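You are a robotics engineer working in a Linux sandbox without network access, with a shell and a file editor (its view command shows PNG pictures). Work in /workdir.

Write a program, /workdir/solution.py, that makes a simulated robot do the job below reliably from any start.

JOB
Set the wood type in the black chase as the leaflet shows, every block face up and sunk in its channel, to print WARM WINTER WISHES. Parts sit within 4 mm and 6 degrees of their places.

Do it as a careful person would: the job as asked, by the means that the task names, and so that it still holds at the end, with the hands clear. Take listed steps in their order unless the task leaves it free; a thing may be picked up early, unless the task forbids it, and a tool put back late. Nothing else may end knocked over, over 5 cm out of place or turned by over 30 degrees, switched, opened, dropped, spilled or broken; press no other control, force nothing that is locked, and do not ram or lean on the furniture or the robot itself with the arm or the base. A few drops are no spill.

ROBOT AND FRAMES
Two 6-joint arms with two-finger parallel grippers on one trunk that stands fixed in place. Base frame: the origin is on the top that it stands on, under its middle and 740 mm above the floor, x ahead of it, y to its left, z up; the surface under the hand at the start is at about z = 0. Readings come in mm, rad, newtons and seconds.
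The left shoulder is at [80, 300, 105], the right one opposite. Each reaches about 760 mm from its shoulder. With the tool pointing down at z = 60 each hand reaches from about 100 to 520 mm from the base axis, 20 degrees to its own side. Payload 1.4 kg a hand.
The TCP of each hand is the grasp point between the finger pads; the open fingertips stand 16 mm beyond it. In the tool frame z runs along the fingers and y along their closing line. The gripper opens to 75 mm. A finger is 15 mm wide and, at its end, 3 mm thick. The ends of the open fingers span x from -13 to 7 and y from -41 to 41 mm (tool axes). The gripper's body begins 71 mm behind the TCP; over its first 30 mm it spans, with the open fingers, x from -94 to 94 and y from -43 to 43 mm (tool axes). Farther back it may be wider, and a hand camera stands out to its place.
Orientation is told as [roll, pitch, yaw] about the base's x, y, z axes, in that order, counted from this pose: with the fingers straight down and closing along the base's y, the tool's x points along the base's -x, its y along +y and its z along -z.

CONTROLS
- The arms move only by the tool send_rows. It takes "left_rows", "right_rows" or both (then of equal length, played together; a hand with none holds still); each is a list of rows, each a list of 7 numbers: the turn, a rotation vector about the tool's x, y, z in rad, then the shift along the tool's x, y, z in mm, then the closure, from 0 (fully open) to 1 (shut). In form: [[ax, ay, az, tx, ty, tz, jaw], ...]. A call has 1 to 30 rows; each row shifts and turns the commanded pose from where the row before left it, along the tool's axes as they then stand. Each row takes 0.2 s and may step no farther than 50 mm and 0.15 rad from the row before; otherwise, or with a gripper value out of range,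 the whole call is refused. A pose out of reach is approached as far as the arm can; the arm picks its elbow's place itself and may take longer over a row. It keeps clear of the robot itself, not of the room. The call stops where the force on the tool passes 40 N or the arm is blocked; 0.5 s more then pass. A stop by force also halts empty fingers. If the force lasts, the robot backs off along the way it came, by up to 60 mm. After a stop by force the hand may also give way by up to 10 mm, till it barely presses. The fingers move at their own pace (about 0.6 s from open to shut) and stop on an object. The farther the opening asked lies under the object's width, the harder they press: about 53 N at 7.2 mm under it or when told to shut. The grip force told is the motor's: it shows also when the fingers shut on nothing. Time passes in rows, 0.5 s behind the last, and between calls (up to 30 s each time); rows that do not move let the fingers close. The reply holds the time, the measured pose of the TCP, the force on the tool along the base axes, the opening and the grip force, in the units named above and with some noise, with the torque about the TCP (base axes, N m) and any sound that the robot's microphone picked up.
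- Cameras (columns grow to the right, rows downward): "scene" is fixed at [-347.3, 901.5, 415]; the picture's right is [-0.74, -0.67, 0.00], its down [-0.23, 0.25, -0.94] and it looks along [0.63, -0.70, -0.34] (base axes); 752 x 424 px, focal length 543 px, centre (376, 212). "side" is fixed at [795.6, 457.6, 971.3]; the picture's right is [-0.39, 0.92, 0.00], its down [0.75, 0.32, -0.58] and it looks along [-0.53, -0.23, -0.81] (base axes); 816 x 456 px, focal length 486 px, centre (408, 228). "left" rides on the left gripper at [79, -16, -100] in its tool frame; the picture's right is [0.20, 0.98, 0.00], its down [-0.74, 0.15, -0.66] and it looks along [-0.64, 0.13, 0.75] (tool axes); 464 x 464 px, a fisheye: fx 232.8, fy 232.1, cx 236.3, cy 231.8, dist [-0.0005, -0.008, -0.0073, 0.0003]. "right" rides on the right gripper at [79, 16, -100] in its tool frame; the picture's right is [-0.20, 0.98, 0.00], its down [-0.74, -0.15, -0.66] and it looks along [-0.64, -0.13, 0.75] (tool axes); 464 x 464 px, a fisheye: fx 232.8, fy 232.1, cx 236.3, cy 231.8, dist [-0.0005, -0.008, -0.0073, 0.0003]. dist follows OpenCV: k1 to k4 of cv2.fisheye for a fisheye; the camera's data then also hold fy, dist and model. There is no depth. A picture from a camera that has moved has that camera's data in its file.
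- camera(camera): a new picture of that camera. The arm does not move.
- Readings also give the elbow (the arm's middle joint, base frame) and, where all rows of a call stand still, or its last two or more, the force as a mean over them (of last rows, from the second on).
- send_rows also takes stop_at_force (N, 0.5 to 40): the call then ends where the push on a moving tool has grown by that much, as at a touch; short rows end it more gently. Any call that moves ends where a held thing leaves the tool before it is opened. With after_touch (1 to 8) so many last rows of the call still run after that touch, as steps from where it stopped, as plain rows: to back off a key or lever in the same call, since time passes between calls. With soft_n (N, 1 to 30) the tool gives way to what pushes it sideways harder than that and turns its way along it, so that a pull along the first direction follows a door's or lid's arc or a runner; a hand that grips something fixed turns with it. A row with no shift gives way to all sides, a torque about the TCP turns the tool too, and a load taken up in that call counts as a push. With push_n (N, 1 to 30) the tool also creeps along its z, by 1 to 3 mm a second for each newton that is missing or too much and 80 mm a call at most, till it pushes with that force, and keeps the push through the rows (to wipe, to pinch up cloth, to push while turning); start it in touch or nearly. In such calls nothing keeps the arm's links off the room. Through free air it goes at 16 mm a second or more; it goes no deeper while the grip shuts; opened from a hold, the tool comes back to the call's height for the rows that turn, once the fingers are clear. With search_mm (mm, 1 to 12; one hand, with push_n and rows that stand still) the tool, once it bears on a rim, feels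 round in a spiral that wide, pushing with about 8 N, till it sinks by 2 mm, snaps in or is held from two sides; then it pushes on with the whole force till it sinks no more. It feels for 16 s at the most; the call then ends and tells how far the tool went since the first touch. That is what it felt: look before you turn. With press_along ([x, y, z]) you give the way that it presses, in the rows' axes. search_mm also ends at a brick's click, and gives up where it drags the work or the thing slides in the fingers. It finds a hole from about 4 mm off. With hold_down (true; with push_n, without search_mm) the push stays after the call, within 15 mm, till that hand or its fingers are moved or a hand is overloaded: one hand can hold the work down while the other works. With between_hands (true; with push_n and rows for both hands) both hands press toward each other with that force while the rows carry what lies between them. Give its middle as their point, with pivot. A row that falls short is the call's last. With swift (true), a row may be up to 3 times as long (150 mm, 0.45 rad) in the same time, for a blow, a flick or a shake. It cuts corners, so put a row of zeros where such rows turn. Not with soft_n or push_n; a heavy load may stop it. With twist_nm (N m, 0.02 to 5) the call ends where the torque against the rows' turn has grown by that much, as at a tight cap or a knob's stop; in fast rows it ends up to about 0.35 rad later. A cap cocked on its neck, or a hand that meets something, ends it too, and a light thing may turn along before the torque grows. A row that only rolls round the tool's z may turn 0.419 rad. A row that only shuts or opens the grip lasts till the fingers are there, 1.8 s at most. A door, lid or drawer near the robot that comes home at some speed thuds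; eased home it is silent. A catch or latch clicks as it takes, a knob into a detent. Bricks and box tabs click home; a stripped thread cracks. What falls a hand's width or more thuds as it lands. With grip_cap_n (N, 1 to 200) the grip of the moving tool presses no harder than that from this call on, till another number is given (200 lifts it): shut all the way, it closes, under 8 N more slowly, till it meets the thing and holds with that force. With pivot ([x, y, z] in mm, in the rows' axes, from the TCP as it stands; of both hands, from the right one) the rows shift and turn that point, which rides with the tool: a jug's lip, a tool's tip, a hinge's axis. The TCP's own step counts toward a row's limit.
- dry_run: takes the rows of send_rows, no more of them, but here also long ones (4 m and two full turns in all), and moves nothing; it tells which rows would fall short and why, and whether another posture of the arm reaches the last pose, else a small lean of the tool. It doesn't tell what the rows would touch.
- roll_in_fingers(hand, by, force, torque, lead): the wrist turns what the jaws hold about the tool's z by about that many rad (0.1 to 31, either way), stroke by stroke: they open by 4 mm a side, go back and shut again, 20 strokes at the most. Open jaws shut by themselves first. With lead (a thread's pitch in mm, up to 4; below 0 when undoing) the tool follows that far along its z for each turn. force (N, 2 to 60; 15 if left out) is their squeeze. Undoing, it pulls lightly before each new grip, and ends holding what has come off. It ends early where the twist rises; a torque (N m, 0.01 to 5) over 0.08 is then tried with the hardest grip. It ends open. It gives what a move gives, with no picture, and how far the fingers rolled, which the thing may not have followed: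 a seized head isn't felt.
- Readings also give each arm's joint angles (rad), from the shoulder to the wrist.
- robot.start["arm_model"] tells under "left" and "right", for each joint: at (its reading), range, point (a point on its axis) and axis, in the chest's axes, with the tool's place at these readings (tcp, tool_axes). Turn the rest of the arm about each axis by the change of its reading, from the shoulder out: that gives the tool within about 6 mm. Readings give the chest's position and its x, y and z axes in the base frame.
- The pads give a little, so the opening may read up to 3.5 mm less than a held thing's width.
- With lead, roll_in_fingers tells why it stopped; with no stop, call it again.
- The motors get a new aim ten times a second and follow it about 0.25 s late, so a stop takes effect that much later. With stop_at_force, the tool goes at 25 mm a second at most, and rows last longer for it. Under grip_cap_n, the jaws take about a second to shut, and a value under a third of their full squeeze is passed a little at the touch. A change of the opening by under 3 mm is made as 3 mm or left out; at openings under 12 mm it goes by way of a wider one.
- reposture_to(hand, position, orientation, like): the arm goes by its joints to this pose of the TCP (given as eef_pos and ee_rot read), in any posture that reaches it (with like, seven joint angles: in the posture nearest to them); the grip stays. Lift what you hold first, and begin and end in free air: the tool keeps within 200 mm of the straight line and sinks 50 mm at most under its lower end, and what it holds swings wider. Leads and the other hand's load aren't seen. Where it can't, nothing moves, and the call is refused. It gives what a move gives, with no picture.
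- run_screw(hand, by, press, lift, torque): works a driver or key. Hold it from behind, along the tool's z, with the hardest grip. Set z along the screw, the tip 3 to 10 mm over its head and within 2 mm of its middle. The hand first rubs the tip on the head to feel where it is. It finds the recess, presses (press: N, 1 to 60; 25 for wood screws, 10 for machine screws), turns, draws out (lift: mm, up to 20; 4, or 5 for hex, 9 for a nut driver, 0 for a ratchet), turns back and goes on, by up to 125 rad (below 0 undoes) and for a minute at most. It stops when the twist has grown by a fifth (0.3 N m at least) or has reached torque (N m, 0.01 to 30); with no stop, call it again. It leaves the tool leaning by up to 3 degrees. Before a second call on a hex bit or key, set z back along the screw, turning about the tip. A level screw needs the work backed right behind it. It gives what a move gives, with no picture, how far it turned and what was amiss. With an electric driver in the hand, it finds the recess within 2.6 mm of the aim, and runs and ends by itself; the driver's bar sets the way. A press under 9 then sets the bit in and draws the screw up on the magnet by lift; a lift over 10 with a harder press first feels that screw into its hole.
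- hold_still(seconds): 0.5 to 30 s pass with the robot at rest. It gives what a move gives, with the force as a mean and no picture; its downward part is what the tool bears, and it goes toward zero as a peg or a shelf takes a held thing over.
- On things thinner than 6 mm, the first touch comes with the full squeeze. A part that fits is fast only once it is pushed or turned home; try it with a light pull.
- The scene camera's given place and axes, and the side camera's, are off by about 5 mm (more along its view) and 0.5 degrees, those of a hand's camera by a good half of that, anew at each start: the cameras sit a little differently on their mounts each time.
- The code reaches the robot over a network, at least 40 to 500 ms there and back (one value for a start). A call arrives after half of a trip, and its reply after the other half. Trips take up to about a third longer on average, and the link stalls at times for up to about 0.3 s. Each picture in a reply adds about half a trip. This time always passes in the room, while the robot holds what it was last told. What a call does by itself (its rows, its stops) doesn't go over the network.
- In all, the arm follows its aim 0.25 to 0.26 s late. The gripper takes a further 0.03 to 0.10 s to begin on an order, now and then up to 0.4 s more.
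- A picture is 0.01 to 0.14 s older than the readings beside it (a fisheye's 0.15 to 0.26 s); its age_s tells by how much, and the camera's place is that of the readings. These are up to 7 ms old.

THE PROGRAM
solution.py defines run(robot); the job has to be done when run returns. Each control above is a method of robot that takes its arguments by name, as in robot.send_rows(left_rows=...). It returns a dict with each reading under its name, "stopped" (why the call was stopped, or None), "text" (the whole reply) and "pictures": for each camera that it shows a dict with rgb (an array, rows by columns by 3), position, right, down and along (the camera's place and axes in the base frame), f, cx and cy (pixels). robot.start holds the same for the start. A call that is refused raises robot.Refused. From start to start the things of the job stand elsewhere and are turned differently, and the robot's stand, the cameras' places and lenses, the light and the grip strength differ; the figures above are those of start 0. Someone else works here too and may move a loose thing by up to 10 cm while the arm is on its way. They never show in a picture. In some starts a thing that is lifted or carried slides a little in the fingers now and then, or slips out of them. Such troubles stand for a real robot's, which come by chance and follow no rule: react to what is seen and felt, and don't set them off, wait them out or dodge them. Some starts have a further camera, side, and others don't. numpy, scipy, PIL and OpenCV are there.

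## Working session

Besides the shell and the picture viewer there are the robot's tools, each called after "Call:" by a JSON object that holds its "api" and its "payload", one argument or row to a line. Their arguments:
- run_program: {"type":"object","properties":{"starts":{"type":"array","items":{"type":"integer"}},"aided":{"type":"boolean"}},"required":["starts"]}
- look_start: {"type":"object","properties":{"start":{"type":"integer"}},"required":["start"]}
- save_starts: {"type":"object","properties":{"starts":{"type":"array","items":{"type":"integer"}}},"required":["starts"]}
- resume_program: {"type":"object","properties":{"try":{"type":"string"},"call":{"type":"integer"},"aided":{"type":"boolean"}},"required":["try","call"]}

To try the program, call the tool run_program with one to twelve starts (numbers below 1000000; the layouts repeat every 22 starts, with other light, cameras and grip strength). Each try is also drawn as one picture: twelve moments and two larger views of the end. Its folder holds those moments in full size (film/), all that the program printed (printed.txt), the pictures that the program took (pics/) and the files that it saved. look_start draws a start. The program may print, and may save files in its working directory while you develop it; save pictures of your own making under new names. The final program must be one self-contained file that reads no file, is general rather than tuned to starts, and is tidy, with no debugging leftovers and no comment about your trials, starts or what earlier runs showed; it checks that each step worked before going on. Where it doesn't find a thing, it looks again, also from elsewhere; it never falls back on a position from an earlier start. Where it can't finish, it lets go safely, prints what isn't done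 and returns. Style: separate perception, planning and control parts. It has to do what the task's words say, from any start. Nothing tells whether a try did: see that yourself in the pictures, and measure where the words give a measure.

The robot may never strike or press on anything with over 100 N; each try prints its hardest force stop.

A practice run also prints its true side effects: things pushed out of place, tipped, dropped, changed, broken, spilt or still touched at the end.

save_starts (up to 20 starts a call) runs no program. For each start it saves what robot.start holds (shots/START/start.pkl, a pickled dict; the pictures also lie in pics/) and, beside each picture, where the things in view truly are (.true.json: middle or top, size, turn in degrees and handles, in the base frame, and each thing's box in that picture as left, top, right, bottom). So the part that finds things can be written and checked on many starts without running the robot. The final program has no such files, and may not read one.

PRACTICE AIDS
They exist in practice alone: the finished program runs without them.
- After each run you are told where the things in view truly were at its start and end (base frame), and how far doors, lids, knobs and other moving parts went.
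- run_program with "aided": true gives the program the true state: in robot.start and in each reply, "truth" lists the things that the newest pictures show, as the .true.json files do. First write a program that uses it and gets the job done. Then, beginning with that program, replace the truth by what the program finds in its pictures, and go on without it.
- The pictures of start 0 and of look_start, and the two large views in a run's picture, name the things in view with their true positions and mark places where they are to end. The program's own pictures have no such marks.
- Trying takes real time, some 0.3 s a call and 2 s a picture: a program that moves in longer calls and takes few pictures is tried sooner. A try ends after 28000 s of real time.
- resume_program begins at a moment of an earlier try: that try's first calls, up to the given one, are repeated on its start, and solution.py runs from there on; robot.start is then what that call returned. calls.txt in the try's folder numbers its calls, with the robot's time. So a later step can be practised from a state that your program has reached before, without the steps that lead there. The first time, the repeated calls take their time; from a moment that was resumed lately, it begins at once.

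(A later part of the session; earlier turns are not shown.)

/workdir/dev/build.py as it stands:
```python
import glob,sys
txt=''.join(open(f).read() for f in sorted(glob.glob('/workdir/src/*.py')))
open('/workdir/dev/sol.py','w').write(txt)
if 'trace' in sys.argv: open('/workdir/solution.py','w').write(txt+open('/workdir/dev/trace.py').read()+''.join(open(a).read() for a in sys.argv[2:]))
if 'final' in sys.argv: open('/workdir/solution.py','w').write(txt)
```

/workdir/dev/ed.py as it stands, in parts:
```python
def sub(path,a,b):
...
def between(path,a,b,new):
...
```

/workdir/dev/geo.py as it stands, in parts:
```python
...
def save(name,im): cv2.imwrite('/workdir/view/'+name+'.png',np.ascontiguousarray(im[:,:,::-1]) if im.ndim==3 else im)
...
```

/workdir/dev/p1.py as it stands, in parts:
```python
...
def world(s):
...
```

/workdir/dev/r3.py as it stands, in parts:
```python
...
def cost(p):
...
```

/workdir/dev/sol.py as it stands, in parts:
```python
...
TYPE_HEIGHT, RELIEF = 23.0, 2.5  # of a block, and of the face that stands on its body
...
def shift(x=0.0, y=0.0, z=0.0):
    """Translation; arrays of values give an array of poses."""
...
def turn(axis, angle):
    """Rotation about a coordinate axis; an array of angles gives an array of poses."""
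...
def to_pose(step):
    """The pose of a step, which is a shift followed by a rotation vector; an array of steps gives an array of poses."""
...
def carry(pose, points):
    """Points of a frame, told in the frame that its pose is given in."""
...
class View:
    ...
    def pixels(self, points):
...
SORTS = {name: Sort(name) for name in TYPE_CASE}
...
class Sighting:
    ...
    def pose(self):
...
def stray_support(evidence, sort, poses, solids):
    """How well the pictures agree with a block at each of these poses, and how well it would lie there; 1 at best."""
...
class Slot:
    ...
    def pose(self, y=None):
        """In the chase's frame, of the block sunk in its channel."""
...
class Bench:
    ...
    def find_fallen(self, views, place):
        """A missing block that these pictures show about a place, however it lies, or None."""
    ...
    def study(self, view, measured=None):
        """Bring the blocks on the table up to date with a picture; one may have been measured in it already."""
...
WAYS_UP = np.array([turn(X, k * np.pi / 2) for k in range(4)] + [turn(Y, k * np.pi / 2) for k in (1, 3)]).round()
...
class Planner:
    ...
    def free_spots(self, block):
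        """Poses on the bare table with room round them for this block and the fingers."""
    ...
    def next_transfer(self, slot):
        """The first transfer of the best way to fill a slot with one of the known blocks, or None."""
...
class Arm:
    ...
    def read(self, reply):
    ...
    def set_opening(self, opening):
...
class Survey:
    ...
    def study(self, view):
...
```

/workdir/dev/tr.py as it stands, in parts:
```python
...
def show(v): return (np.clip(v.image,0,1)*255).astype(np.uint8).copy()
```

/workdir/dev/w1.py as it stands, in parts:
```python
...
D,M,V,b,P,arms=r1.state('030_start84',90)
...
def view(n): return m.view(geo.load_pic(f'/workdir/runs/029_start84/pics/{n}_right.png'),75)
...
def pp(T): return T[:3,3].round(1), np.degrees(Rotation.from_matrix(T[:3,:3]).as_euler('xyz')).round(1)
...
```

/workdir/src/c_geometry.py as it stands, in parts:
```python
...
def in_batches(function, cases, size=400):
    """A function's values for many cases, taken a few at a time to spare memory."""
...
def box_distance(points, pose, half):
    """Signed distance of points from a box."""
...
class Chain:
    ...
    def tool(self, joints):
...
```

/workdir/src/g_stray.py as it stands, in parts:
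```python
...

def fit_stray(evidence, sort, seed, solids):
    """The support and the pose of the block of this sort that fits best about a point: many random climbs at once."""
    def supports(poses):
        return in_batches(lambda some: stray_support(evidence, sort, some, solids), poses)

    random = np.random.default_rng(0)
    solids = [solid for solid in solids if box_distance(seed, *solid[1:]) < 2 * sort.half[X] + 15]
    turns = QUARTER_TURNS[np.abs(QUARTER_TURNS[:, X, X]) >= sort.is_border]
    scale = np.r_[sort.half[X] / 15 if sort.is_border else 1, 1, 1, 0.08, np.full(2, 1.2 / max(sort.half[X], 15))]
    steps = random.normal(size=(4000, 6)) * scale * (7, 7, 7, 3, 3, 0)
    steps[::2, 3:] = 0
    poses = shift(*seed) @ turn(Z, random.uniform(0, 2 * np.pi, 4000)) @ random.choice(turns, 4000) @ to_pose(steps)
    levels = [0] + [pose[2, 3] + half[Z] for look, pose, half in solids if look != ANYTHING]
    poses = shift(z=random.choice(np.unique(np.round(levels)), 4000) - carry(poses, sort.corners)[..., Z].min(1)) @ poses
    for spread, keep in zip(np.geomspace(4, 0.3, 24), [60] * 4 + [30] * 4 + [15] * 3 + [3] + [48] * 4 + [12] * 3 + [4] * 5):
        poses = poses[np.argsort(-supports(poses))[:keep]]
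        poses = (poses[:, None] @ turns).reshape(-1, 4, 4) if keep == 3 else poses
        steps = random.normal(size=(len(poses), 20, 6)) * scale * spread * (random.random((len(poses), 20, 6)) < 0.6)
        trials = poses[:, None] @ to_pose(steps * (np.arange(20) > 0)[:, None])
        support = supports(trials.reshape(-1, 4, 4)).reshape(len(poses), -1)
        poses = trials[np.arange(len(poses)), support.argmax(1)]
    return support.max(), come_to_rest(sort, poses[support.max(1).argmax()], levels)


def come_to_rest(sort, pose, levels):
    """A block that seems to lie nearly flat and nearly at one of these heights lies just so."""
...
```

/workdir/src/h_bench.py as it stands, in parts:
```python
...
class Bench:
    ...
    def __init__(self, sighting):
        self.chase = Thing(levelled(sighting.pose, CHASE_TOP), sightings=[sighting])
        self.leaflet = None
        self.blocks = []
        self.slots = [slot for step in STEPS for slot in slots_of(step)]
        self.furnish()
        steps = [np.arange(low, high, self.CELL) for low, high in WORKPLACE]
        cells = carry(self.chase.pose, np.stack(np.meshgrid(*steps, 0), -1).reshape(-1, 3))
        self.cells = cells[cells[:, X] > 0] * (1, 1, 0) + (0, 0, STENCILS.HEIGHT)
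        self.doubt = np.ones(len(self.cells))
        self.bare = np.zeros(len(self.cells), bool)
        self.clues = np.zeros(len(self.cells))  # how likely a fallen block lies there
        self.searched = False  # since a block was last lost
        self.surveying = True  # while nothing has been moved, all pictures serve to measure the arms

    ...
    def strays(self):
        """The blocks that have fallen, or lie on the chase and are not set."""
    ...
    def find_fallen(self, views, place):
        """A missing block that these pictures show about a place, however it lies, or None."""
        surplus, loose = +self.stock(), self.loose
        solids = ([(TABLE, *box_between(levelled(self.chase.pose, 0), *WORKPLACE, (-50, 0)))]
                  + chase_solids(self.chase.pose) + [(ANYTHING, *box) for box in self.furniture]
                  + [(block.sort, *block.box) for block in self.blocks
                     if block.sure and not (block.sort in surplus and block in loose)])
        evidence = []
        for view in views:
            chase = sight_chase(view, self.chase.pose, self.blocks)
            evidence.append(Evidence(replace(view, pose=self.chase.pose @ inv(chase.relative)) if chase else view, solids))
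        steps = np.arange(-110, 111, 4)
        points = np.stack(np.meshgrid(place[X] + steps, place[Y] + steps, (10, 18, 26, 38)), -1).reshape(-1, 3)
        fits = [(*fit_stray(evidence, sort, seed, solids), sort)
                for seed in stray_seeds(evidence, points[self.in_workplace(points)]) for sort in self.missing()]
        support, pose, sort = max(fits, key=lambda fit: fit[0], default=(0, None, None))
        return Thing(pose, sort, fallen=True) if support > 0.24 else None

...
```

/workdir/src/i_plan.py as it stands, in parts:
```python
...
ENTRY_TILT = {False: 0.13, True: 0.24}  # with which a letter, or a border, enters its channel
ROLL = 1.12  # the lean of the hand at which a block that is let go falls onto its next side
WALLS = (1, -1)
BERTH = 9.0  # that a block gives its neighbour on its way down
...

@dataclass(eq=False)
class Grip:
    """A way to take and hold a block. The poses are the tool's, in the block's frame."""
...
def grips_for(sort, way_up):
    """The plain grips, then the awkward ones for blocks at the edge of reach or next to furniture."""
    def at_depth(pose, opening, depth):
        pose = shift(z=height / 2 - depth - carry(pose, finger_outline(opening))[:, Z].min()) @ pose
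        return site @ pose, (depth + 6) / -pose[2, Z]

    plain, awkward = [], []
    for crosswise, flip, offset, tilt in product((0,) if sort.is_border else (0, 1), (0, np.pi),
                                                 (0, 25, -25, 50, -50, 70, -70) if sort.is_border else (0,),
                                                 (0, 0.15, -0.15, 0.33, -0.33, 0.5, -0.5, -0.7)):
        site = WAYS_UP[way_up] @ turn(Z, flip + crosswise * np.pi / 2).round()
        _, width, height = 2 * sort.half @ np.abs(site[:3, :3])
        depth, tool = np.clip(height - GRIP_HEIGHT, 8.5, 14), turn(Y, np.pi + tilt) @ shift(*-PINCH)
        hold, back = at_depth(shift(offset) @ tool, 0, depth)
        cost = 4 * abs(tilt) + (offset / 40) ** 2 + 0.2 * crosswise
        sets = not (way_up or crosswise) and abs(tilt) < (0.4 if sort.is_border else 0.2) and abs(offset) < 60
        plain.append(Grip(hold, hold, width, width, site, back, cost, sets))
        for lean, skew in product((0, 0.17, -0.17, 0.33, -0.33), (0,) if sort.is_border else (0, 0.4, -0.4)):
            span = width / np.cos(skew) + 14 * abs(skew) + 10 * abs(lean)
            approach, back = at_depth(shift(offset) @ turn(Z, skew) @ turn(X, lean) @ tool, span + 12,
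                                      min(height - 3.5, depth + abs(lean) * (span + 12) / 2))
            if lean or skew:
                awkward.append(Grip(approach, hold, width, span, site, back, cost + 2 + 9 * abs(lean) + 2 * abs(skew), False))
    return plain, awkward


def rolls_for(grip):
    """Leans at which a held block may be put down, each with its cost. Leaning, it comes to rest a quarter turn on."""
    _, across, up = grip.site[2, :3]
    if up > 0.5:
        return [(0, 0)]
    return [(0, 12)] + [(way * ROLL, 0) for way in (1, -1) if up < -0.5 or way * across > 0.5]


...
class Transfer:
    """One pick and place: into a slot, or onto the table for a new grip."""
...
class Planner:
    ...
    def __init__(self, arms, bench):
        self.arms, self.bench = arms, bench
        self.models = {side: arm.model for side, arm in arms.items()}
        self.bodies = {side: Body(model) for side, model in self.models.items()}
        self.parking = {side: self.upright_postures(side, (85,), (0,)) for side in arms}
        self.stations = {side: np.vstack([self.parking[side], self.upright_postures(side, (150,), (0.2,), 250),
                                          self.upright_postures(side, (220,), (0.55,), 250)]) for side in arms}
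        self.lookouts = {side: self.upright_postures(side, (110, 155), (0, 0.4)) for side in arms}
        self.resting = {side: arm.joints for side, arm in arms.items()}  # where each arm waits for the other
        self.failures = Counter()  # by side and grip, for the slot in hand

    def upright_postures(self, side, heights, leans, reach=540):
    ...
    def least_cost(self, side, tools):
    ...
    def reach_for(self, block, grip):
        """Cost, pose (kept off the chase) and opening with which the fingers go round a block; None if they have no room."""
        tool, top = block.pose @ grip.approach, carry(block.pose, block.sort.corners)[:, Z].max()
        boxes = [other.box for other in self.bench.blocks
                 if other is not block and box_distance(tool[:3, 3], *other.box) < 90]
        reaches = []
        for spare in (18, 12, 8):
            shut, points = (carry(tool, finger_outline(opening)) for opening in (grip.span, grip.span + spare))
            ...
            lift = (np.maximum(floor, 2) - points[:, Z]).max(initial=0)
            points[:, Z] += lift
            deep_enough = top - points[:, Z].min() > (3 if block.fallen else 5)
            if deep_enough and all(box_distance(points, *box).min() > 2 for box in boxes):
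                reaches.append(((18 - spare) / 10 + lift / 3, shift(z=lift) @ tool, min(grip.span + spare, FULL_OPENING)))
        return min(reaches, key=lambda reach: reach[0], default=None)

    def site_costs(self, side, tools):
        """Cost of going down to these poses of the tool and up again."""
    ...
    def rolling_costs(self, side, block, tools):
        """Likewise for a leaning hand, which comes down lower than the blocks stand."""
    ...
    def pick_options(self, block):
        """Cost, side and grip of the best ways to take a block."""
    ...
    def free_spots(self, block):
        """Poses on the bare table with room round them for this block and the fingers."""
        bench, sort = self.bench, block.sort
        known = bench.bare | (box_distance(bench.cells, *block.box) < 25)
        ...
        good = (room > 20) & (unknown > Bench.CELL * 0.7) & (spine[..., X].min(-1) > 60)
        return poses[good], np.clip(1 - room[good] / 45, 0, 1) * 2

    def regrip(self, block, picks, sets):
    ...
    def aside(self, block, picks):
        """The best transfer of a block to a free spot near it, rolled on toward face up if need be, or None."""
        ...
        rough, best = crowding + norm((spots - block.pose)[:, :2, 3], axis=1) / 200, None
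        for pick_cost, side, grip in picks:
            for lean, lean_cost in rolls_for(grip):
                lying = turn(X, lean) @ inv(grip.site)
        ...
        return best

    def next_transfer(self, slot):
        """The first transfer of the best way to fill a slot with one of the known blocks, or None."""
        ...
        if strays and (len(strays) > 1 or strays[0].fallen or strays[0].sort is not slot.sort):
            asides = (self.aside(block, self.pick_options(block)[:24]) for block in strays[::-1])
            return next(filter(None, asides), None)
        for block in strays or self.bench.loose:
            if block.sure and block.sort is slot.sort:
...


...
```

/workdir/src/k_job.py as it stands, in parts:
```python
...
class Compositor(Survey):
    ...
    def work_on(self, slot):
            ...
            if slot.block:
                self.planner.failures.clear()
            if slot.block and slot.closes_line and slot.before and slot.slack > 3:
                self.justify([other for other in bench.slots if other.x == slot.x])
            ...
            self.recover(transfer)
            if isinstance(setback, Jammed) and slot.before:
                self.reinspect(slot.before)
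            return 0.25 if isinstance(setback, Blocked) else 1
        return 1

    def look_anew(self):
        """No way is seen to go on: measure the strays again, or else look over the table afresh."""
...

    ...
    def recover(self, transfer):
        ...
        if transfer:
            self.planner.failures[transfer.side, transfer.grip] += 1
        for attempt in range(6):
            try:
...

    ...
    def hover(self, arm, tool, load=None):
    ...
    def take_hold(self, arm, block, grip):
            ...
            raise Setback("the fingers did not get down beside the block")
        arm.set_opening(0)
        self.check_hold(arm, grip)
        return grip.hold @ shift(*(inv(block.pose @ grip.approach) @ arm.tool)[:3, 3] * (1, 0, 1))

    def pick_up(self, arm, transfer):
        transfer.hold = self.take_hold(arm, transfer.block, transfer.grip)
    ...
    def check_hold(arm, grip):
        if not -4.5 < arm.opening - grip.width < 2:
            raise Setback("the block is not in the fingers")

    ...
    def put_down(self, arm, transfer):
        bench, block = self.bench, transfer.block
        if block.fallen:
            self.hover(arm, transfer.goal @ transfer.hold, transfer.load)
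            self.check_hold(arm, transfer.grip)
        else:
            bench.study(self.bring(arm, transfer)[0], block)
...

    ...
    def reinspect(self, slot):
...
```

```bash
cd /workdir/dev; cat > w2.py <<'E'
exec(open('w1.py').read().split('for ns in')[0])
import sol
cap={}
f0=sol.fit_stray
def fs(e,s,seed,solids): cap.update(e=e,solids=solids); r=f0(e,s,seed,solids); print('  seed',seed.round(),round(r[0],3),pp(r[1])); return r
sol.fit_stray=fs
from scipy.optimize import minimize
S=SORTS['=']
for ns in ((150,153,157,160),(164,167,172,175),(193,196,200,203)):
    vs=[view(n) for n in ns]
    for v in vs: b.study(v)
    k=b.find_fallen(vs,np.array([405.,-176,20]))
    for roll in (90,-90,180):
      for solids in (cap['solids'],):
        base=shift(408,-176,12)@turn(Z,np.radians(15.5))@turn(X,np.radians(roll))
        f=lambda p:-stray_support(cap['e'],S,(shift(*p[:3])@base@to_pose(np.r_[0,0,0,p[3:]/100]))[None],solids)[0]
        r=min((minimize(f,np.random.normal(size=6)*2,method='Powell') for _ in range(3)),key=lambda r:r.fun)
        print(roll,round(-r.fun,3),pp(shift(*r.x[:3])@base@to_pose(np.r_[0,0,0,r.x[3:]/100])))
ims=[]
T=shift(405,-176,11.5)@turn(Z,np.radians(15.5))@turn(X,np.pi)
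for e in cap['e']:
    im=tr.show(e.view)
    for p in e.view.pixels(carry(T,S.edges)): cv2.circle(im,tuple(np.int32(p)),1,(255,0,0),-1)
    g=[np.dstack([np.uint8(np.clip(128+127*e.gains[i],0,255))]*3) for i in (0,2)]
    ims.append(np.vstack([im]+g))
geo.save('a',np.hstack(ims))
E
python3 w2.py; grep -n "class Sort" -A48 ../src/d_fit.py ../src/b_glyphs*.py ../src/c_geometry.py | cut -d- -f3- | head -80
```

```text
  seed [ 383. -186.   10.] 0.847 (array([ 410.9, -177.3,    8.5]), array([  90. ,    0. , -164.2]))
  seed [ 423. -174.   10.] 0.847 (array([ 411.4, -177.5,    8.5]), array([-90. ,   0. ,  15.9]))
  seed [ 463. -162.   10.] 0.848 (array([ 410.8, -177.5,    8.5]), array([  90. ,    0. , -164.2]))
90 0.836 (array([ 412. , -177.8,    8.9]), array([87.2,  0.5, 16. ]))
-90 0.846 (array([ 413.3, -177. ,    8.7]), array([-89.1,   0.6,  15.9]))
180 0.792 (array([ 410.6, -176.7,   11.1]), array([176.2,   0. ,  16.3]))
  seed [ 363. -190.   18.] 0.857 (array([ 412.1, -175.9,   17. ]), array([ -81.5,    0.1, -163.8]))
  seed [ 403. -178.   18.] 0.855 (array([ 411.9, -175.9,   17. ]), array([ -82. ,   -0. , -163.7]))
  seed [ 443. -166.   18.] 0.856 (array([ 412.2, -176. ,   17.1]), array([81.5, -0.1, 16.2]))
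90 0.857 (array([ 411.9, -176.1,   17. ]), array([81.3, -0.1, 16.2]))
-90 0.739 (array([ 405.2, -175.5,   14.8]), array([-86.1,  -2.8,  15.4]))
180 0.783 (array([ 411.4, -175. ,   15.9]), array([-178.8,   -2. ,   15.8]))
  seed [ 391. -182.   18.] 0.869 (array([ 411.4, -177.3,   12.2]), array([90. ,  0. , 16.4]))
  seed [ 431. -170.   18.] 0.869 (array([ 411.5, -177.2,   12.2]), array([ -90. ,    0. , -163.7]))
  seed [ 351. -194.   18.] 0.868 (array([ 411.2, -177.3,   13.2]), array([81.4, -0.2, 16.4]))
90 0.849 (array([ 413.7, -176.1,   14. ]), array([84. ,  1.2, 15.8]))
-90 0.857 (array([ 411.2, -176.4,   13.9]), array([-91.6,  -0. ,  16.4]))
180 0.778 (array([ 411. , -176.5,   13.2]), array([179.1,  -0.4,  16.4]))
../src/d_fit.py:64:class Sort:
    """One kind of block. Its frame: origin in the middle, x along the line, y to the letter's head, z face up."""

    def __init__(self, name):
        self.name = name
        self.width, ink, outlines = TYPE_CASE[name]
        self.is_border = name == "="
        self.depth = BORDER_DEPTH if self.is_border else LINE_DEPTH
        self.half = np.array([self.width, self.depth, TYPE_HEIGHT]) / 2
        self.outlines = [np.reshape(outline, (-1, 2)) for outline in outlines]
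        self.glyph = [spaced(np.insert(outline, 2, self.half[Z], 1), 9, closed=True) for outline in self.outlines]
        foot = self.half * [(1, 1, -1), (-1, 1, -1), (-1, -1, -1), (1, -1, -1)]
        top = foot + (0, 0, TYPE_HEIGHT - RELIEF)
        self.corners = np.vstack([foot, foot * (1, 1, -1)])
        faces = [(UNDERSIDE, (0, 0, -1), foot), (SHOULDER, (0, 0, 1), top)]
        for i, normal in enumerate([(0, 1, 0), (-1, 0, 0), (0, -1, 0), (1, 0, 0)]):
            faces.append((END if i % 2 else FLANK, normal, [top[i], top[i - 3], foot[i - 3], foot[i]]))
        self.faces = [(part, np.array(normal), spaced(corners, 9, closed=True)) for part, normal, corners in faces]
        self.colours = np.array([TABLE_GREY, SHADED_WOOD, SHADED_WOOD, PALE_WOOD, PALE_WOOD, SHADED_WOOD, ink])
        self.ink = cv2.fillPoly(np.zeros(np.int32(self.half[1::-1] * 2 * FINE), np.float32),
                                [np.int32((outline + self.half[:2]) * FINE) for outline in self.outlines], 1)
        self.edges = np.vstack([spaced(loop, 12, closed=True) for loop in (self.corners[:4], self.corners[4:])])
        self.skin, self.skin_normals, self.skin_shares = box_skin(self.half - (0, 0, 0.5))

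    def inked(self, points):
        return sample(self.ink, (points + self.half)[:, :2] * FINE) > 0.5

    def draw(self, lens, pose, corner, size):
        """How much of each pixel of a window each part of the block covers; the pose is in the camera's frame."""
        def trace(points):
            return np.int32(np.round(((lens.project(carry(pose, points)) - corner + 0.5) * FINE - 0.5) * 8))

        eye = inv(pose)[:3, 3]
        parts = np.zeros(size[::-1] * FINE, np.uint8)
        for part, normal, outline in self.faces:
            if normal @ (eye - outline[0]) > 0:
                cv2.fillPoly(parts, [trace(outline)], part, shift=3)
        if eye[Z] > self.half[Z]:
            ends = [(trace(outline - (0, 0, RELIEF)), trace(outline)) for outline in self.glyph]
            for level in (0, 0.25, 0.5, 0.75, 1):
                layer = [np.int32(low + (high - low) * level) for low, high in ends]
                cv2.fillPoly(parts, layer, FACE if level == 1 else WALL, shift=3)
        cover = [cv2.resize(cv2.compare(parts, part, cv2.CMP_EQ), tuple(size), interpolation=cv2.INTER_AREA)
                 for part in range(len(self.colours))]
        return np.dstack(cover) / np.float32(255)


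SORTS = {name: Sort(name) for name in TYPE_CASE}
```

View /workdir/view/a.png

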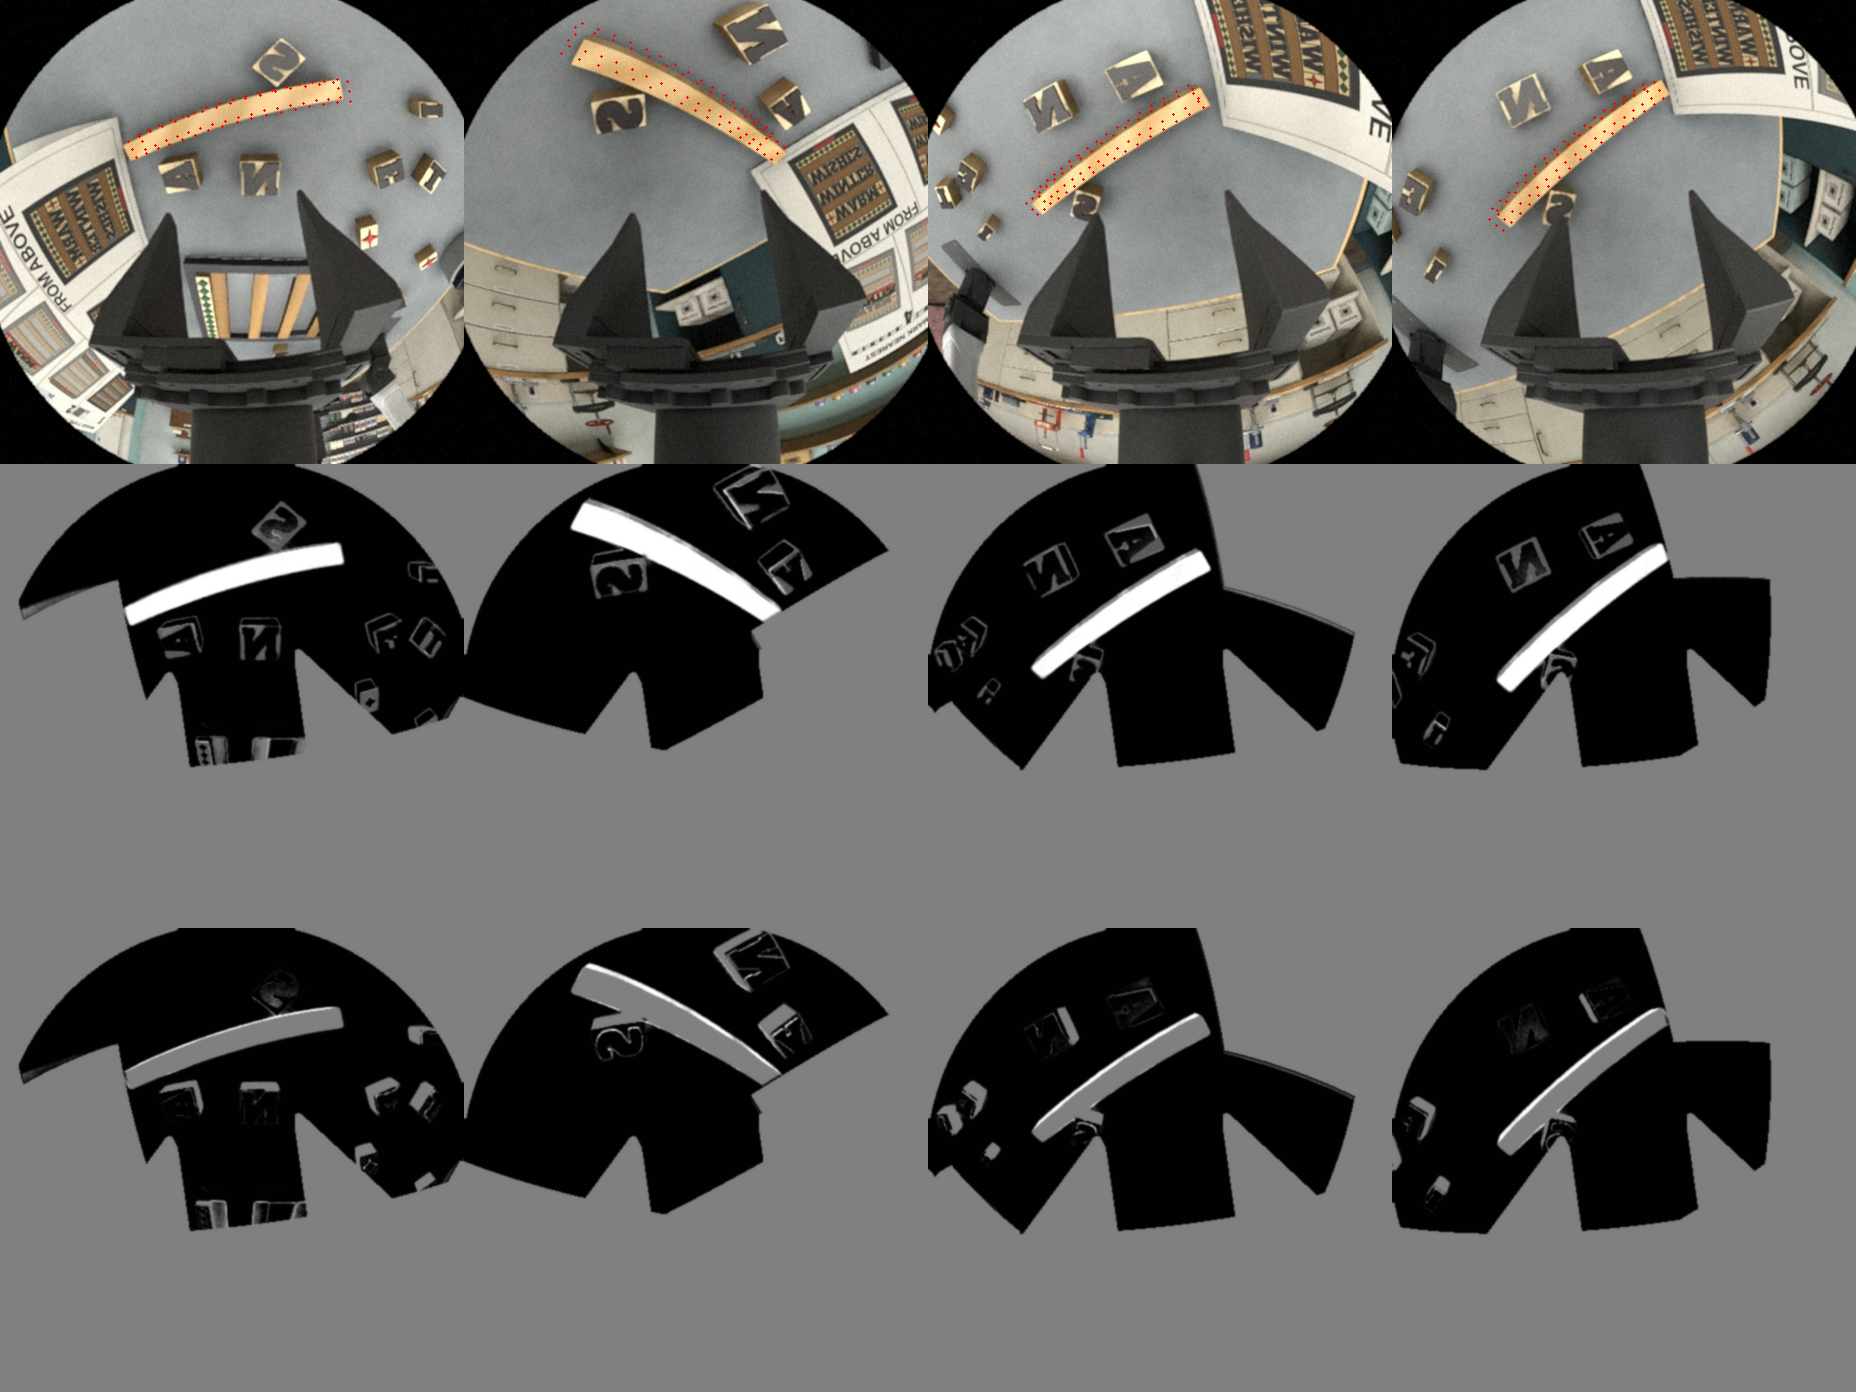

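```bash
cd /workdir/dev; cat ed.py; grep -n "^def \|^class " ../src/c_geometry.py; cat > e.py <<'E'
from ed import *
sub('g_stray.py','''def fit_stray(evidence, sort, seed, solids):
    """The support and the pose of the block of this sort that fits best about a point: many random climbs at once."""
    def supports(poses):
        return in_batches(lambda some: stray_support(evidence, sort, some, solids), poses)
''','''def spans(opening, width):
    """Whether fingers that have shut to this opening hold something of this width."""
    return (width - 4.5 < opening) & (opening < width + 2)


def fit_stray(evidence, sort, seed, solids, felt):
    """The support and the pose of the block of this sort that fits best about a point: many random climbs at once.

    If fingers have shut on the block, felt leads from the one to the other; it is zero otherwise.
    """
    def supports(poses):
        as_felt = spans(norm(felt), 2 * sort.half[np.abs(felt @ poses[:, :3, :3]).argmax(1)])
        return in_batches(lambda some: stray_support(evidence, sort, some, solids), poses) + 0.2 * as_felt
''')
sub('g_stray.py','''    return support.max(), come_to_rest(sort, poses[support.max(1).argmax()], levels)
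''','''    best = poses[support.max(1).argmax()]
    return stray_support(evidence, sort, best[None], solids)[0], come_to_rest(sort, best, levels)
''')
sub('h_bench.py','''        self.searched = False  # since''','''        self.felt = {}  # by sort, from finger to finger, where a fallen block was not as wide as it looked
        self.searched = False  # since''')
sub('h_bench.py','fit_stray(evidence, sort, seed, solids), sort)','fit_stray(evidence, sort, seed, solids, self.felt.get(sort, np.zeros(3))), sort)')
sub('k_job.py','''        arm.set_opening(0)
        self.check_hold(arm, grip)
''','''        arm.set_opening(0)
        misjudged = block.fallen and not spans(arm.opening, grip.width)
        self.bench.felt = {block.sort: arm.tool[:3, Y] * arm.opening} if misjudged else {}
        self.check_hold(arm, grip)
''')
sub('k_job.py','if not -4.5 < arm.opening - grip.width < 2:','if not spans(arm.opening, grip.width):')

# rolls
sub('i_plan.py','''ROLL = 1.12  # the lean of the hand at which a block that is let go falls onto its next side
''','''TILTS = (0, 0.15, -0.15, 0.33, -0.33, 0.5, -0.5, -0.7)  # of the hand, about the fingers' closing line
LEAN_TO_ROLL, TILT_TO_ROLL = 1.12, max(TILTS) - min(TILTS)  # after which a block that is let go falls onto its next side
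''')
sub('i_plan.py','''if sort.is_border else (0,),
                                                 (0, 0.15, -0.15, 0.33, -0.33, 0.5, -0.5, -0.7)):''','''if sort.is_border else (0,), TILTS):''')
between('i_plan.py','def rolls_for(grip):','@dataclass\nclass Transfer','''def rolls_for(sort, grip):
    """The turns with which a held block may be put down to get it nearer to face up, each with its cost.

    Under a leaning hand the lower finger is in the block's way, so that it may not stay up on a narrow side.
    """
    face, hand = grip.site[2, :3], inv(grip.site) @ grip.hold
    narrow = 2 * sort.half @ np.abs(grip.site[:3, Z]) < 0.8 * grip.width
    rolls = [(turn(X, way * LEAN_TO_ROLL), 5 * narrow) for way in (1, -1)]
    for roll in () if sort.is_border else (turn(Y, TILT_TO_ROLL), turn(Y, -TILT_TO_ROLL)):
        if min(TILTS) - 0.1 < np.arcsin((roll @ hand)[2, X]) < max(TILTS) + 0.1:
            rolls.append((roll, 0))
    return [(np.eye(4), 12 * (face[Z] < 0.5))] + [(roll, cost) for roll, cost in rolls if roll[2, :3] @ face > face[Z] + 0.4]


''')
between('i_plan.py','''        for pick_cost, side, grip in picks:
            for lean''','    def next_transfer','''        ways = [(pick_cost + roll_cost, side, grip, roll)
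                for pick_cost, side, grip in picks for roll, roll_cost in rolls_for(block.sort, grip)]
        for base, side, grip, roll in sorted(ways, key=lambda way: way[0])[:50]:
            lying = roll @ inv(grip.site)
            goals = spots @ shift(z=-TYPE_HEIGHT / 2 - carry(lying, block.sort.corners)[:, Z].min()) @ lying
            bound = base + rough + self.least_cost(side, goals @ grip.hold)
            order = np.argsort(bound)[:min(800, (bound < (best.cost if best else np.inf)).sum())]
            if len(order):
                tools = goals[order] @ grip.hold
                costs = self.rolling_costs(side, block, tools) if roll[2, Z] < 1 else self.site_costs(side, tools)
                costs += base + rough[order]
                if costs.min() < (best.cost if best else np.inf):
                    best = Transfer(block, side, grip, goals[order[costs.argmin()]], costs.min())
        return best

''')
sub('i_plan.py','''            asides = (self.aside(block, self.pick_options(block)[:24]) for block in strays[::-1])
            return next(filter(None, asides), None)
''','''            strays = sorted(strays[::-1], key=lambda block: self.failures[block.sort])
            return next(filter(None, (self.aside(block, self.pick_options(block)) for block in strays)), None)
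''')
sub('i_plan.py','''        self.failures = Counter()  # by side and grip, for the slot in hand
''','''        self.failures = Counter()  # by sort, and by side and grip, since a block was last set
        self.tried_spots = []  # on the table, likewise
''')
sub('i_plan.py','''        return poses[good], np.clip(1 - room[good] / 45, 0, 1) * 2
''','''        tried = (cdist(poses[good, :2, 3], np.reshape(self.tried_spots, (-1, 2))) < 70).sum(1)
        return poses[good], (np.clip(1 - room[good] / 45, 0, 1) + tried) * 2
''')
sub('i_plan.py','"""Poses on the bare table with room round them for this block and the fingers."""','"""Poses on the bare table with room round them for this block and the fingers, and their costs."""')
sub('i_plan.py','''        tool, top = block.pose @ grip.approach, carry(block.pose, block.sort.corners)[:, Z].max()
        boxes = [other.box for other in self.bench.blocks
''','''        tool, site = block.pose @ grip.approach, block.pose @ grip.site
        boxes = [other.box for other in self.bench.blocks
''')
sub('i_plan.py','''            points[:, Z] += lift
            deep_enough = top - points[:, Z].min() > (3 if block.fallen else 5)
            if deep_enough and all(box_distance(points, *box).min() > 2 for box in boxes):
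''','''            tips = carry(inv(site), shut + (0, 0, lift))[:, Z].reshape(2, -1).min(1)
            depth = block.sort.half @ np.abs(grip.site[:3, Z]) - tips.max()
            if depth > 3 and all(box_distance(points + (0, 0, lift), *box).min() > 2 for box in boxes):
''')
sub('k_job.py','''                self.planner.failures.clear()
''','''                self.planner.failures, self.planner.tried_spots = Counter(), []
''')
sub('k_job.py','''            if isinstance(setback, Jammed) and slot.before:
                self.reinspect(slot.before)
''','''            if slot.before and isinstance(setback, Jammed):
                self.reinspect(slot.before)
            elif slot.before and transfer and self.wedged(transfer.block, slot.before.block):
                slot.before.block = None
''')
sub('k_job.py','''    def look_anew(self):''','''    def wedged(self, block, neighbour):
        """Whether a fallen block cannot be got out, and lies so near its neighbour that this had better come out first."""
        gap = box_distance(carry(block.pose, block.sort.edges), *neighbour.box).min()
        return block.fallen and gap < 15 and self.planner.failures[block.sort] >= 3

    def look_anew(self):''')
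sub('k_job.py','''            self.planner.failures[transfer.side, transfer.grip] += 1
''','''            self.planner.failures.update([transfer.block.sort, (transfer.side, transfer.grip)])
''')
sub('k_job.py','''        bench, block = self.bench, transfer.block
        if block.fallen:
            self.hover(''','''        bench, block = self.bench, transfer.block
        self.planner.tried_spots.append(transfer.goal[:2, 3])
        if block.fallen:
            self.planner.failures[arm.side, transfer.grip] += 0.5
            self.hover(''')
E
PYTHONPATH=. python3 e.py; python3 build.py; grep -n "spans" ../src/*.py | cut -c1-150; cat p1.py
```

```text
def sub(path,a,b):
    path=path if path.startswith('/') else '/workdir/src/'+path
    s=open(path).read(); assert s.count(a)==1,(path,s.count(a),a); open(path,'w').write(s.replace(a,b))
def between(path,a,b,new):
    path='/workdir/src/'+path
    s=open(path).read(); i=s.index(a); j=s.index(b,i) if b else len(s); open(path,'w').write(s[:i]+new+s[j:])
9:def shift(x=0.0, y=0.0, z=0.0):
17:def turn(axis, angle):
27:def to_pose(step):
34:def to_step(pose):
38:def carry(pose, points):
43:def adjoint(pose):
49:def heading(pose, axis=X):
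53:def levelled(pose, height):
58:def blend(first, second, part):
62:def in_batches(function, cases, size=400):
67:def by_axis(vectors):
71:def box_distance(points, pose, half):
77:def box_crossing(origins, directions, low, high):
84:def box_skin(half):
96:def spaced(corners, spacing, closed=False):
104:class Chain:
../src/g_stray.py:21:def box_between(frame, *spans):
../src/g_stray.py:22:    low, high = np.transpose(spans)
../src/g_stray.py:37:    return [(look, *box_between(chase, *spans)) for look, *spans in parts]
../src/g_stray.py:132:def spans(opening, width):
../src/g_stray.py:143:        as_felt = spans(norm(felt), 2 * sort.half[np.abs(felt @ poses[:, :3, :3]).argmax(1)])
../src/h_bench.py:60:FOOT_BOXES = [box_between(np.eye(4), *spans) for spans in FEET]
../src/k_job.py:352:        misjudged = block.fallen and not spans(arm.opening, grip.width)
../src/k_job.py:364:        if not spans(arm.opening, grip.width):
import geo,pickle,time,sys
from sol import *
np.set_printoptions(linewidth=200,suppress=True,precision=2)
def read_pose(rd,h):
    T=shift(*rd[h+'_eef_pos']); T[:3,:3]=Rotation.from_euler('xyz',rd[h+'_ee_rot']).as_matrix()@np.diag([-1,1,-1]); return T
C=pickle.load(open('chase_xy.pkl','rb'))
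def world(s):
    st=geo.start(s); models={h:ArmModel(h,st['pictures'][h],read_pose(st,h)) for h in('left','right')}
    class S: pose=shift(C[s][0],C[s][1],15.7)
    b=Bench(S); b.leaflet=levelled(b.chase.pose,0)@shift(172); b.furnish()
    for t in geo.truth(s):
        n=t['name']; n='=' if 'border' in n else '*' if 'star' in n else n.split()[1].upper() if n.startswith('letter') else None
        if n: b.blocks.append(Thing(shift(*t['centre'][:2],11.5)@turn(Z,np.radians(t['yaw'])),SORTS[n]))
    b.bare[:]=True
    class A: pass
    arms={}
    for h in models: a=A(); a.model=models[h]; a.joints=models[h].chain.joints(read_pose(st,h)); a.barred=[]; arms[h]=a
    P=Planner(arms,b)
    for h in models:
        R=P.rests(h)
        while P.route(h,arms[h].joints,R[0]) is None: R=R[norm(R[:,:3]-R[0,:3],axis=1)>0.3]
        P.resting[h]=arms[h].joints=R[0]
    return st,models,b,P
if __name__=='__main__':
  for s in map(int,sys.argv[1:]):
    st,models,b,P=world(s); t=time.time(); out=[]
    for slot in b.slots:
        if not any(k.sort is slot.sort for k in b.loose):
            out.append(slot.sort.name.lower()+('' if P.set_options(slot) else '[NOSET]')); continue
        txt=slot.sort.name
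        for _ in range(3):
            T=P.next_transfer(slot)
            if T is None: txt+='[NONE %d %s]'%(len(P.set_options(slot)),[(k.pose[:2,3].round().tolist(),len(P.pick_options(k))) for k in b.loose if k.sort is slot.sort]); break
            load=(slot.sort,inv(T.grip.hold)); m=models[T.side]
            q0,q1=(m.joints(raised(p@T.grip.hold,load)) for p in(T.block.pose@T.grip.approach@inv(T.grip.hold),T.goal))
            if P.route(T.side,P.resting[T.side],q0) is None or P.route(T.side,q0,q1,load) is None: txt+='[NOROUTE %s %s %s %s]'%(P.route(T.side,P.resting[T.side],q0) is None,q0,q1,m.tool(np.array([q0,q1]))[:,:3,3].round().tolist())
            sh=max(P.bodies[T.side].shyness(m.joints(np.array([raised(x),x]))).max() for x in (T.block.pose@T.grip.approach,T.goal@T.grip.hold))
            txt+=T.side[0]+('%.0f'%T.cost if T.cost>7 else '')+('{%d}'%sh if sh>-12 else ''); T.block.pose=T.goal
            if T.slot: slot.block=T.block; break
        out.append(txt)
    print(s,round(C[s][1]),[models[h].tool(P.resting[h])[:2,3].round().tolist() for h in models],' '.join(out),round(time.time()-t))
  import resource; print('rss',resource.getrusage(resource.RUSAGE_SELF).ru_maxrss//1024)
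```

```bash
cd /workdir/dev; sed -i 's/def spans(/def felt_as(/; s/as_felt = spans(/as_felt = felt_as(/' ../src/g_stray.py; sed -i 's/not spans(/not felt_as(/' ../src/k_job.py; sed -i 's/"""Whether fingers that have shut to this opening hold something of this width."""/"""Whether something of this width stops the fingers at this opening."""/' ../src/g_stray.py; python3 build.py
sed -i 's/^for ns in/b.felt={SORTS["="]:16*np.array([-.27,.96,0])}\nfor ns in/' w1.py
cat > w3.py <<'E'
import p1,time
from sol import *
st,models,b,P=p1.world(12)
rng=np.random.default_rng(0)
def e(T): return np.degrees(Rotation.from_matrix(T[:3,:3]).as_euler('xyz')).round()
for name,way in [('I',4),('I',5),('I',4),('I',5),('I',2),('I',1),('W',2),('E',2),('E',4),('A',3),('=',1),('=',2),('*',2)]:
    k=[k for k in b.blocks if k.sort.name==name][0]; old=k.pose
    spots,_=P.free_spots(k); spots=spots[norm((spots-b.chase.pose)[:,:2,3],axis=1)<280]
    R=inv(WAYS_UP[way]); sp=spots[rng.integers(len(spots))]
    k.pose=sp@shift(z=-11.5-carry(R,k.sort.corners)[:,2].min())@R; k.fallen=True
    t=time.time(); T=P.next_transfer(b.slots[0])
    print(name,way,k.pose[:3,3].round(),T and (T.side,round(T.cost,1),'w',T.grip.width,'tool',e(k.pose@T.grip.hold)[:2],'->',e(T.goal@T.grip.hold)[:2],'face z',T.goal[2,2].round(2),T.goal[:3,3].round()),round(time.time()-t,1))
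    k.pose,k.fallen=old,False
E
(python3 w1.py; python3 w3.py) > o1.txt 2>&1 & python3 p1.py 0 1 2 3 4 5 6 7 8 9 2>&1 | cut -c1-200; wait; cat o1.txt
```

```text
0 220 [[206.0, 355.0], [206.0, -355.0]] =l =r *l Wl Arl Rl Ml{-1} *l Wl Il Nrl Tl El Rl Wll Il7l s h e s 9
1 108 [[206.0, 355.0], [206.0, -355.0]] =rl =l *r Wl Arl Rl Ml *rl Wl Il Nll Trl El Rll Wr Il{-3} s h e s 12
2 -82 [[256.0, 300.0], [206.0, -355.0]] =r =l *r Wr Ar Rlr Mlr *r Wlr Ir Nr Tr El Rl7l Wrr Ir s h e s 8
3 -186 [[211.0, 263.0], [206.0, -355.0]] =r =l *r Wr Ar{-11} Rr Mlr *rr Wlr Ir Nr7{1} Tr Elr Rr Wlr Ir s h e s 9
4 12 [[206.0, 355.0], [206.0, -355.0]] =l =r *r Wr Arr Rl Mll *rl Wlr Il Nrr Trl Ell Rll Wl9l Ir9r s h e s 12
5 110 [[206.0, 355.0], [206.0, -355.0]] =l =r *r Wl Al Rl Ml * Wrl Il Nl{-10} Tl El Rl Wl13l Ir Sl h e s 6
6 220 [[206.0, 355.0], [206.0, -355.0]] =l =rl *l Wl Al Rl Ml *rl Wl Il Nl Tl El Rl8l Wrl Il s h e s 9
7 220 [[206.0, 355.0], [206.0, -355.0]] =l =l *l Wl Al Rl Ml *l Wl Il Nl Tl El Rll Wrl Irl s h e s 5
8 -192 [[173.0, 193.0], [206.0, -355.0]] =r =l *r Wlr Ar Rr Ml7r *r9{-3}r Wr8r Ir Nr Tr Elr Rlr Wr9{-7}r Ir s h e s 13
9 -180 [[211.0, 263.0], [206.0, -355.0]] =r =r *r Wr Ar Rr Mr *r Wr{-8} Ir Nr Tr Elr Rlr Wlr Il9r s h e s 5
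rss 216
(150, 153, 157, 160) (array([ 410.4, -176.9,   11.5]), array([-180. ,    0. , -163.8]))
right 1.327712286185533 17.0 (array([ -1.,   0., -15.]), array([0., 0., 0.])) (array([ 479.7, -259.2,   12.7]), array([115.8,   0. , 120. ]))
(164, 167, 172, 175) (array([ 411.3, -175. ,   15.6]), array([ 179.2,    1.9, -164.1]))
right 1.3745408374517654 17.0 (array([ -1.,   0., -15.]), array([0., 0., 0.])) (array([ 499.7, -259.5,   12.7]), array([115.8,   0. , 120. ]))
(193, 196, 200, 203) (array([ 411.2, -176.4,   11.5]), array([ 180. ,    0. , -163.7]))
right 1.3429590870034813 17.0 (array([ -1.,   0., -15.]), array([0., 0., 0.])) (array([ 479.7, -259.2,   12.7]), array([115.8,   0. , 120. ]))
(221, 224, 228, 231) (array([ 411.8, -180.4,   11.5]), array([-180. ,    0. , -164.4]))
right 1.361844699971149 17.0 (array([ -1.,   0., -15.]), array([0., 0., 0.])) (array([ 479.7, -259.2,   12.7]), array([115.8,   0. , 120. ]))
I 4 [363. 244.   8.] ('left', np.float64(4.2), 'w', np.float64(34.0), 'tool', array([-180.,   40.]), '->', array([180., -29.]), 'face z', np.float64(0.93), array([363., 244.,  14.])) 0.9
I 5 [143. 124.   8.] ('left', np.float64(3.1), 'w', np.float64(34.0), 'tool', array([180., -29.]), '->', array([180.,  40.]), 'face z', np.float64(0.93), array([143., 124.,  14.])) 1.1
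I 4 [ 383. -136.    8.] ('right', np.float64(4.4), 'w', np.float64(34.0), 'tool', array([-180.,   40.]), '->', array([180., -29.]), 'face z', np.float64(0.93), array([ 383., -176.,   14.])) 0.9
I 5 [ 343. -176.    8.] ('left', np.float64(5.6), 'w', np.float64(34.0), 'tool', array([180.,  40.]), '->', array([-180.,  -29.]), 'face z', np.float64(0.93), array([ 323., -156.,   14.])) 0.8
I 2 [ 443. -176.   12.] ('right', np.float64(1.4), 'w', np.float64(16.0), 'tool', array([-180.,    0.]), '->', array([116.,   0.]), 'face z', np.float64(-0.44), array([ 423., -176.,   12.])) 1.3
I 1 [ 363. -256.   17.] ('right', np.float64(0.2), 'w', np.float64(23.0), 'tool', array([-180.,    0.]), '->', array([116.,   0.]), 'face z', np.float64(0.9), array([ 383., -216.,   18.])) 0.8
W 2 [ 383. -256.   12.] ('right', np.float64(2.7), 'w', np.float64(34.0), 'tool', array([180., -29.]), '->', array([180.,  40.]), 'face z', np.float64(-0.36), array([ 383., -256.,   25.])) 1.1
E 2 [ 303. -256.   12.] ('right', np.float64(0.9), 'w', np.float64(26.0), 'tool', array([180.,   0.]), '->', array([116.,   0.]), 'face z', np.float64(-0.44), array([ 383., -336.,   17.])) 1.2
E 4 [ 423. -196.   13.] ('right', np.float64(0.9), 'w', np.float64(23.0), 'tool', array([180.,   0.]), '->', array([116.,   0.]), 'face z', np.float64(0.9), array([ 443., -176.,   16.])) 1.0
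A 3 [243. 244.  17.] ('left', np.float64(1.0), 'w', np.float64(23.0), 'tool', array([180.,   0.]), '->', array([116.,   0.]), 'face z', np.float64(0.9), array([323., 344.,  18.])) 0.9
= 1 [323. 264.   8.] ('left', np.float64(6.2), 'w', np.float64(23.0), 'tool', array([180.,   0.]), '->', array([-116.,    0.]), 'face z', np.float64(0.9), array([443., 244.,  14.])) 1.2
= 2 [343. 284.  12.] ('left', np.float64(1.1), 'w', np.float64(17.0), 'tool', array([-180.,    0.]), '->', array([116.,   0.]), 'face z', np.float64(-0.44), array([403., 324.,  13.])) 1.3
* 2 [103. 104.  12.] ('right', np.float64(1.8), 'w', np.float64(22.0), 'tool', array([180.,   9.]), '->', array([116.,   4.]), 'face z', np.float64(-0.44), array([ 63., 124.,  15.])) 1.5
```

```bash
cd /workdir/runs; for f in $(grep -l "FALLEN ('='" */log.txt); do echo "$f: $(grep "FALLEN ('='\|SET .*border" $f | sed -E "s/.*FALLEN \('=', '\(([-0-9.]+) ([-0-9.]+) ([-0-9.]+) \| ([-0-9.]+) .*/z\3,r\4/; s/.*SET.*/SET/" | tr '\n' ' ' | cut -c1-300)"; done
```

```text
023_start44/log.txt: z7.5,r89.6 SET SET 
026_start59/log.txt: z22.2,r80.9 z18.6,r-75.5 z19.3,r-77.2 z22.4,r78.5 
```

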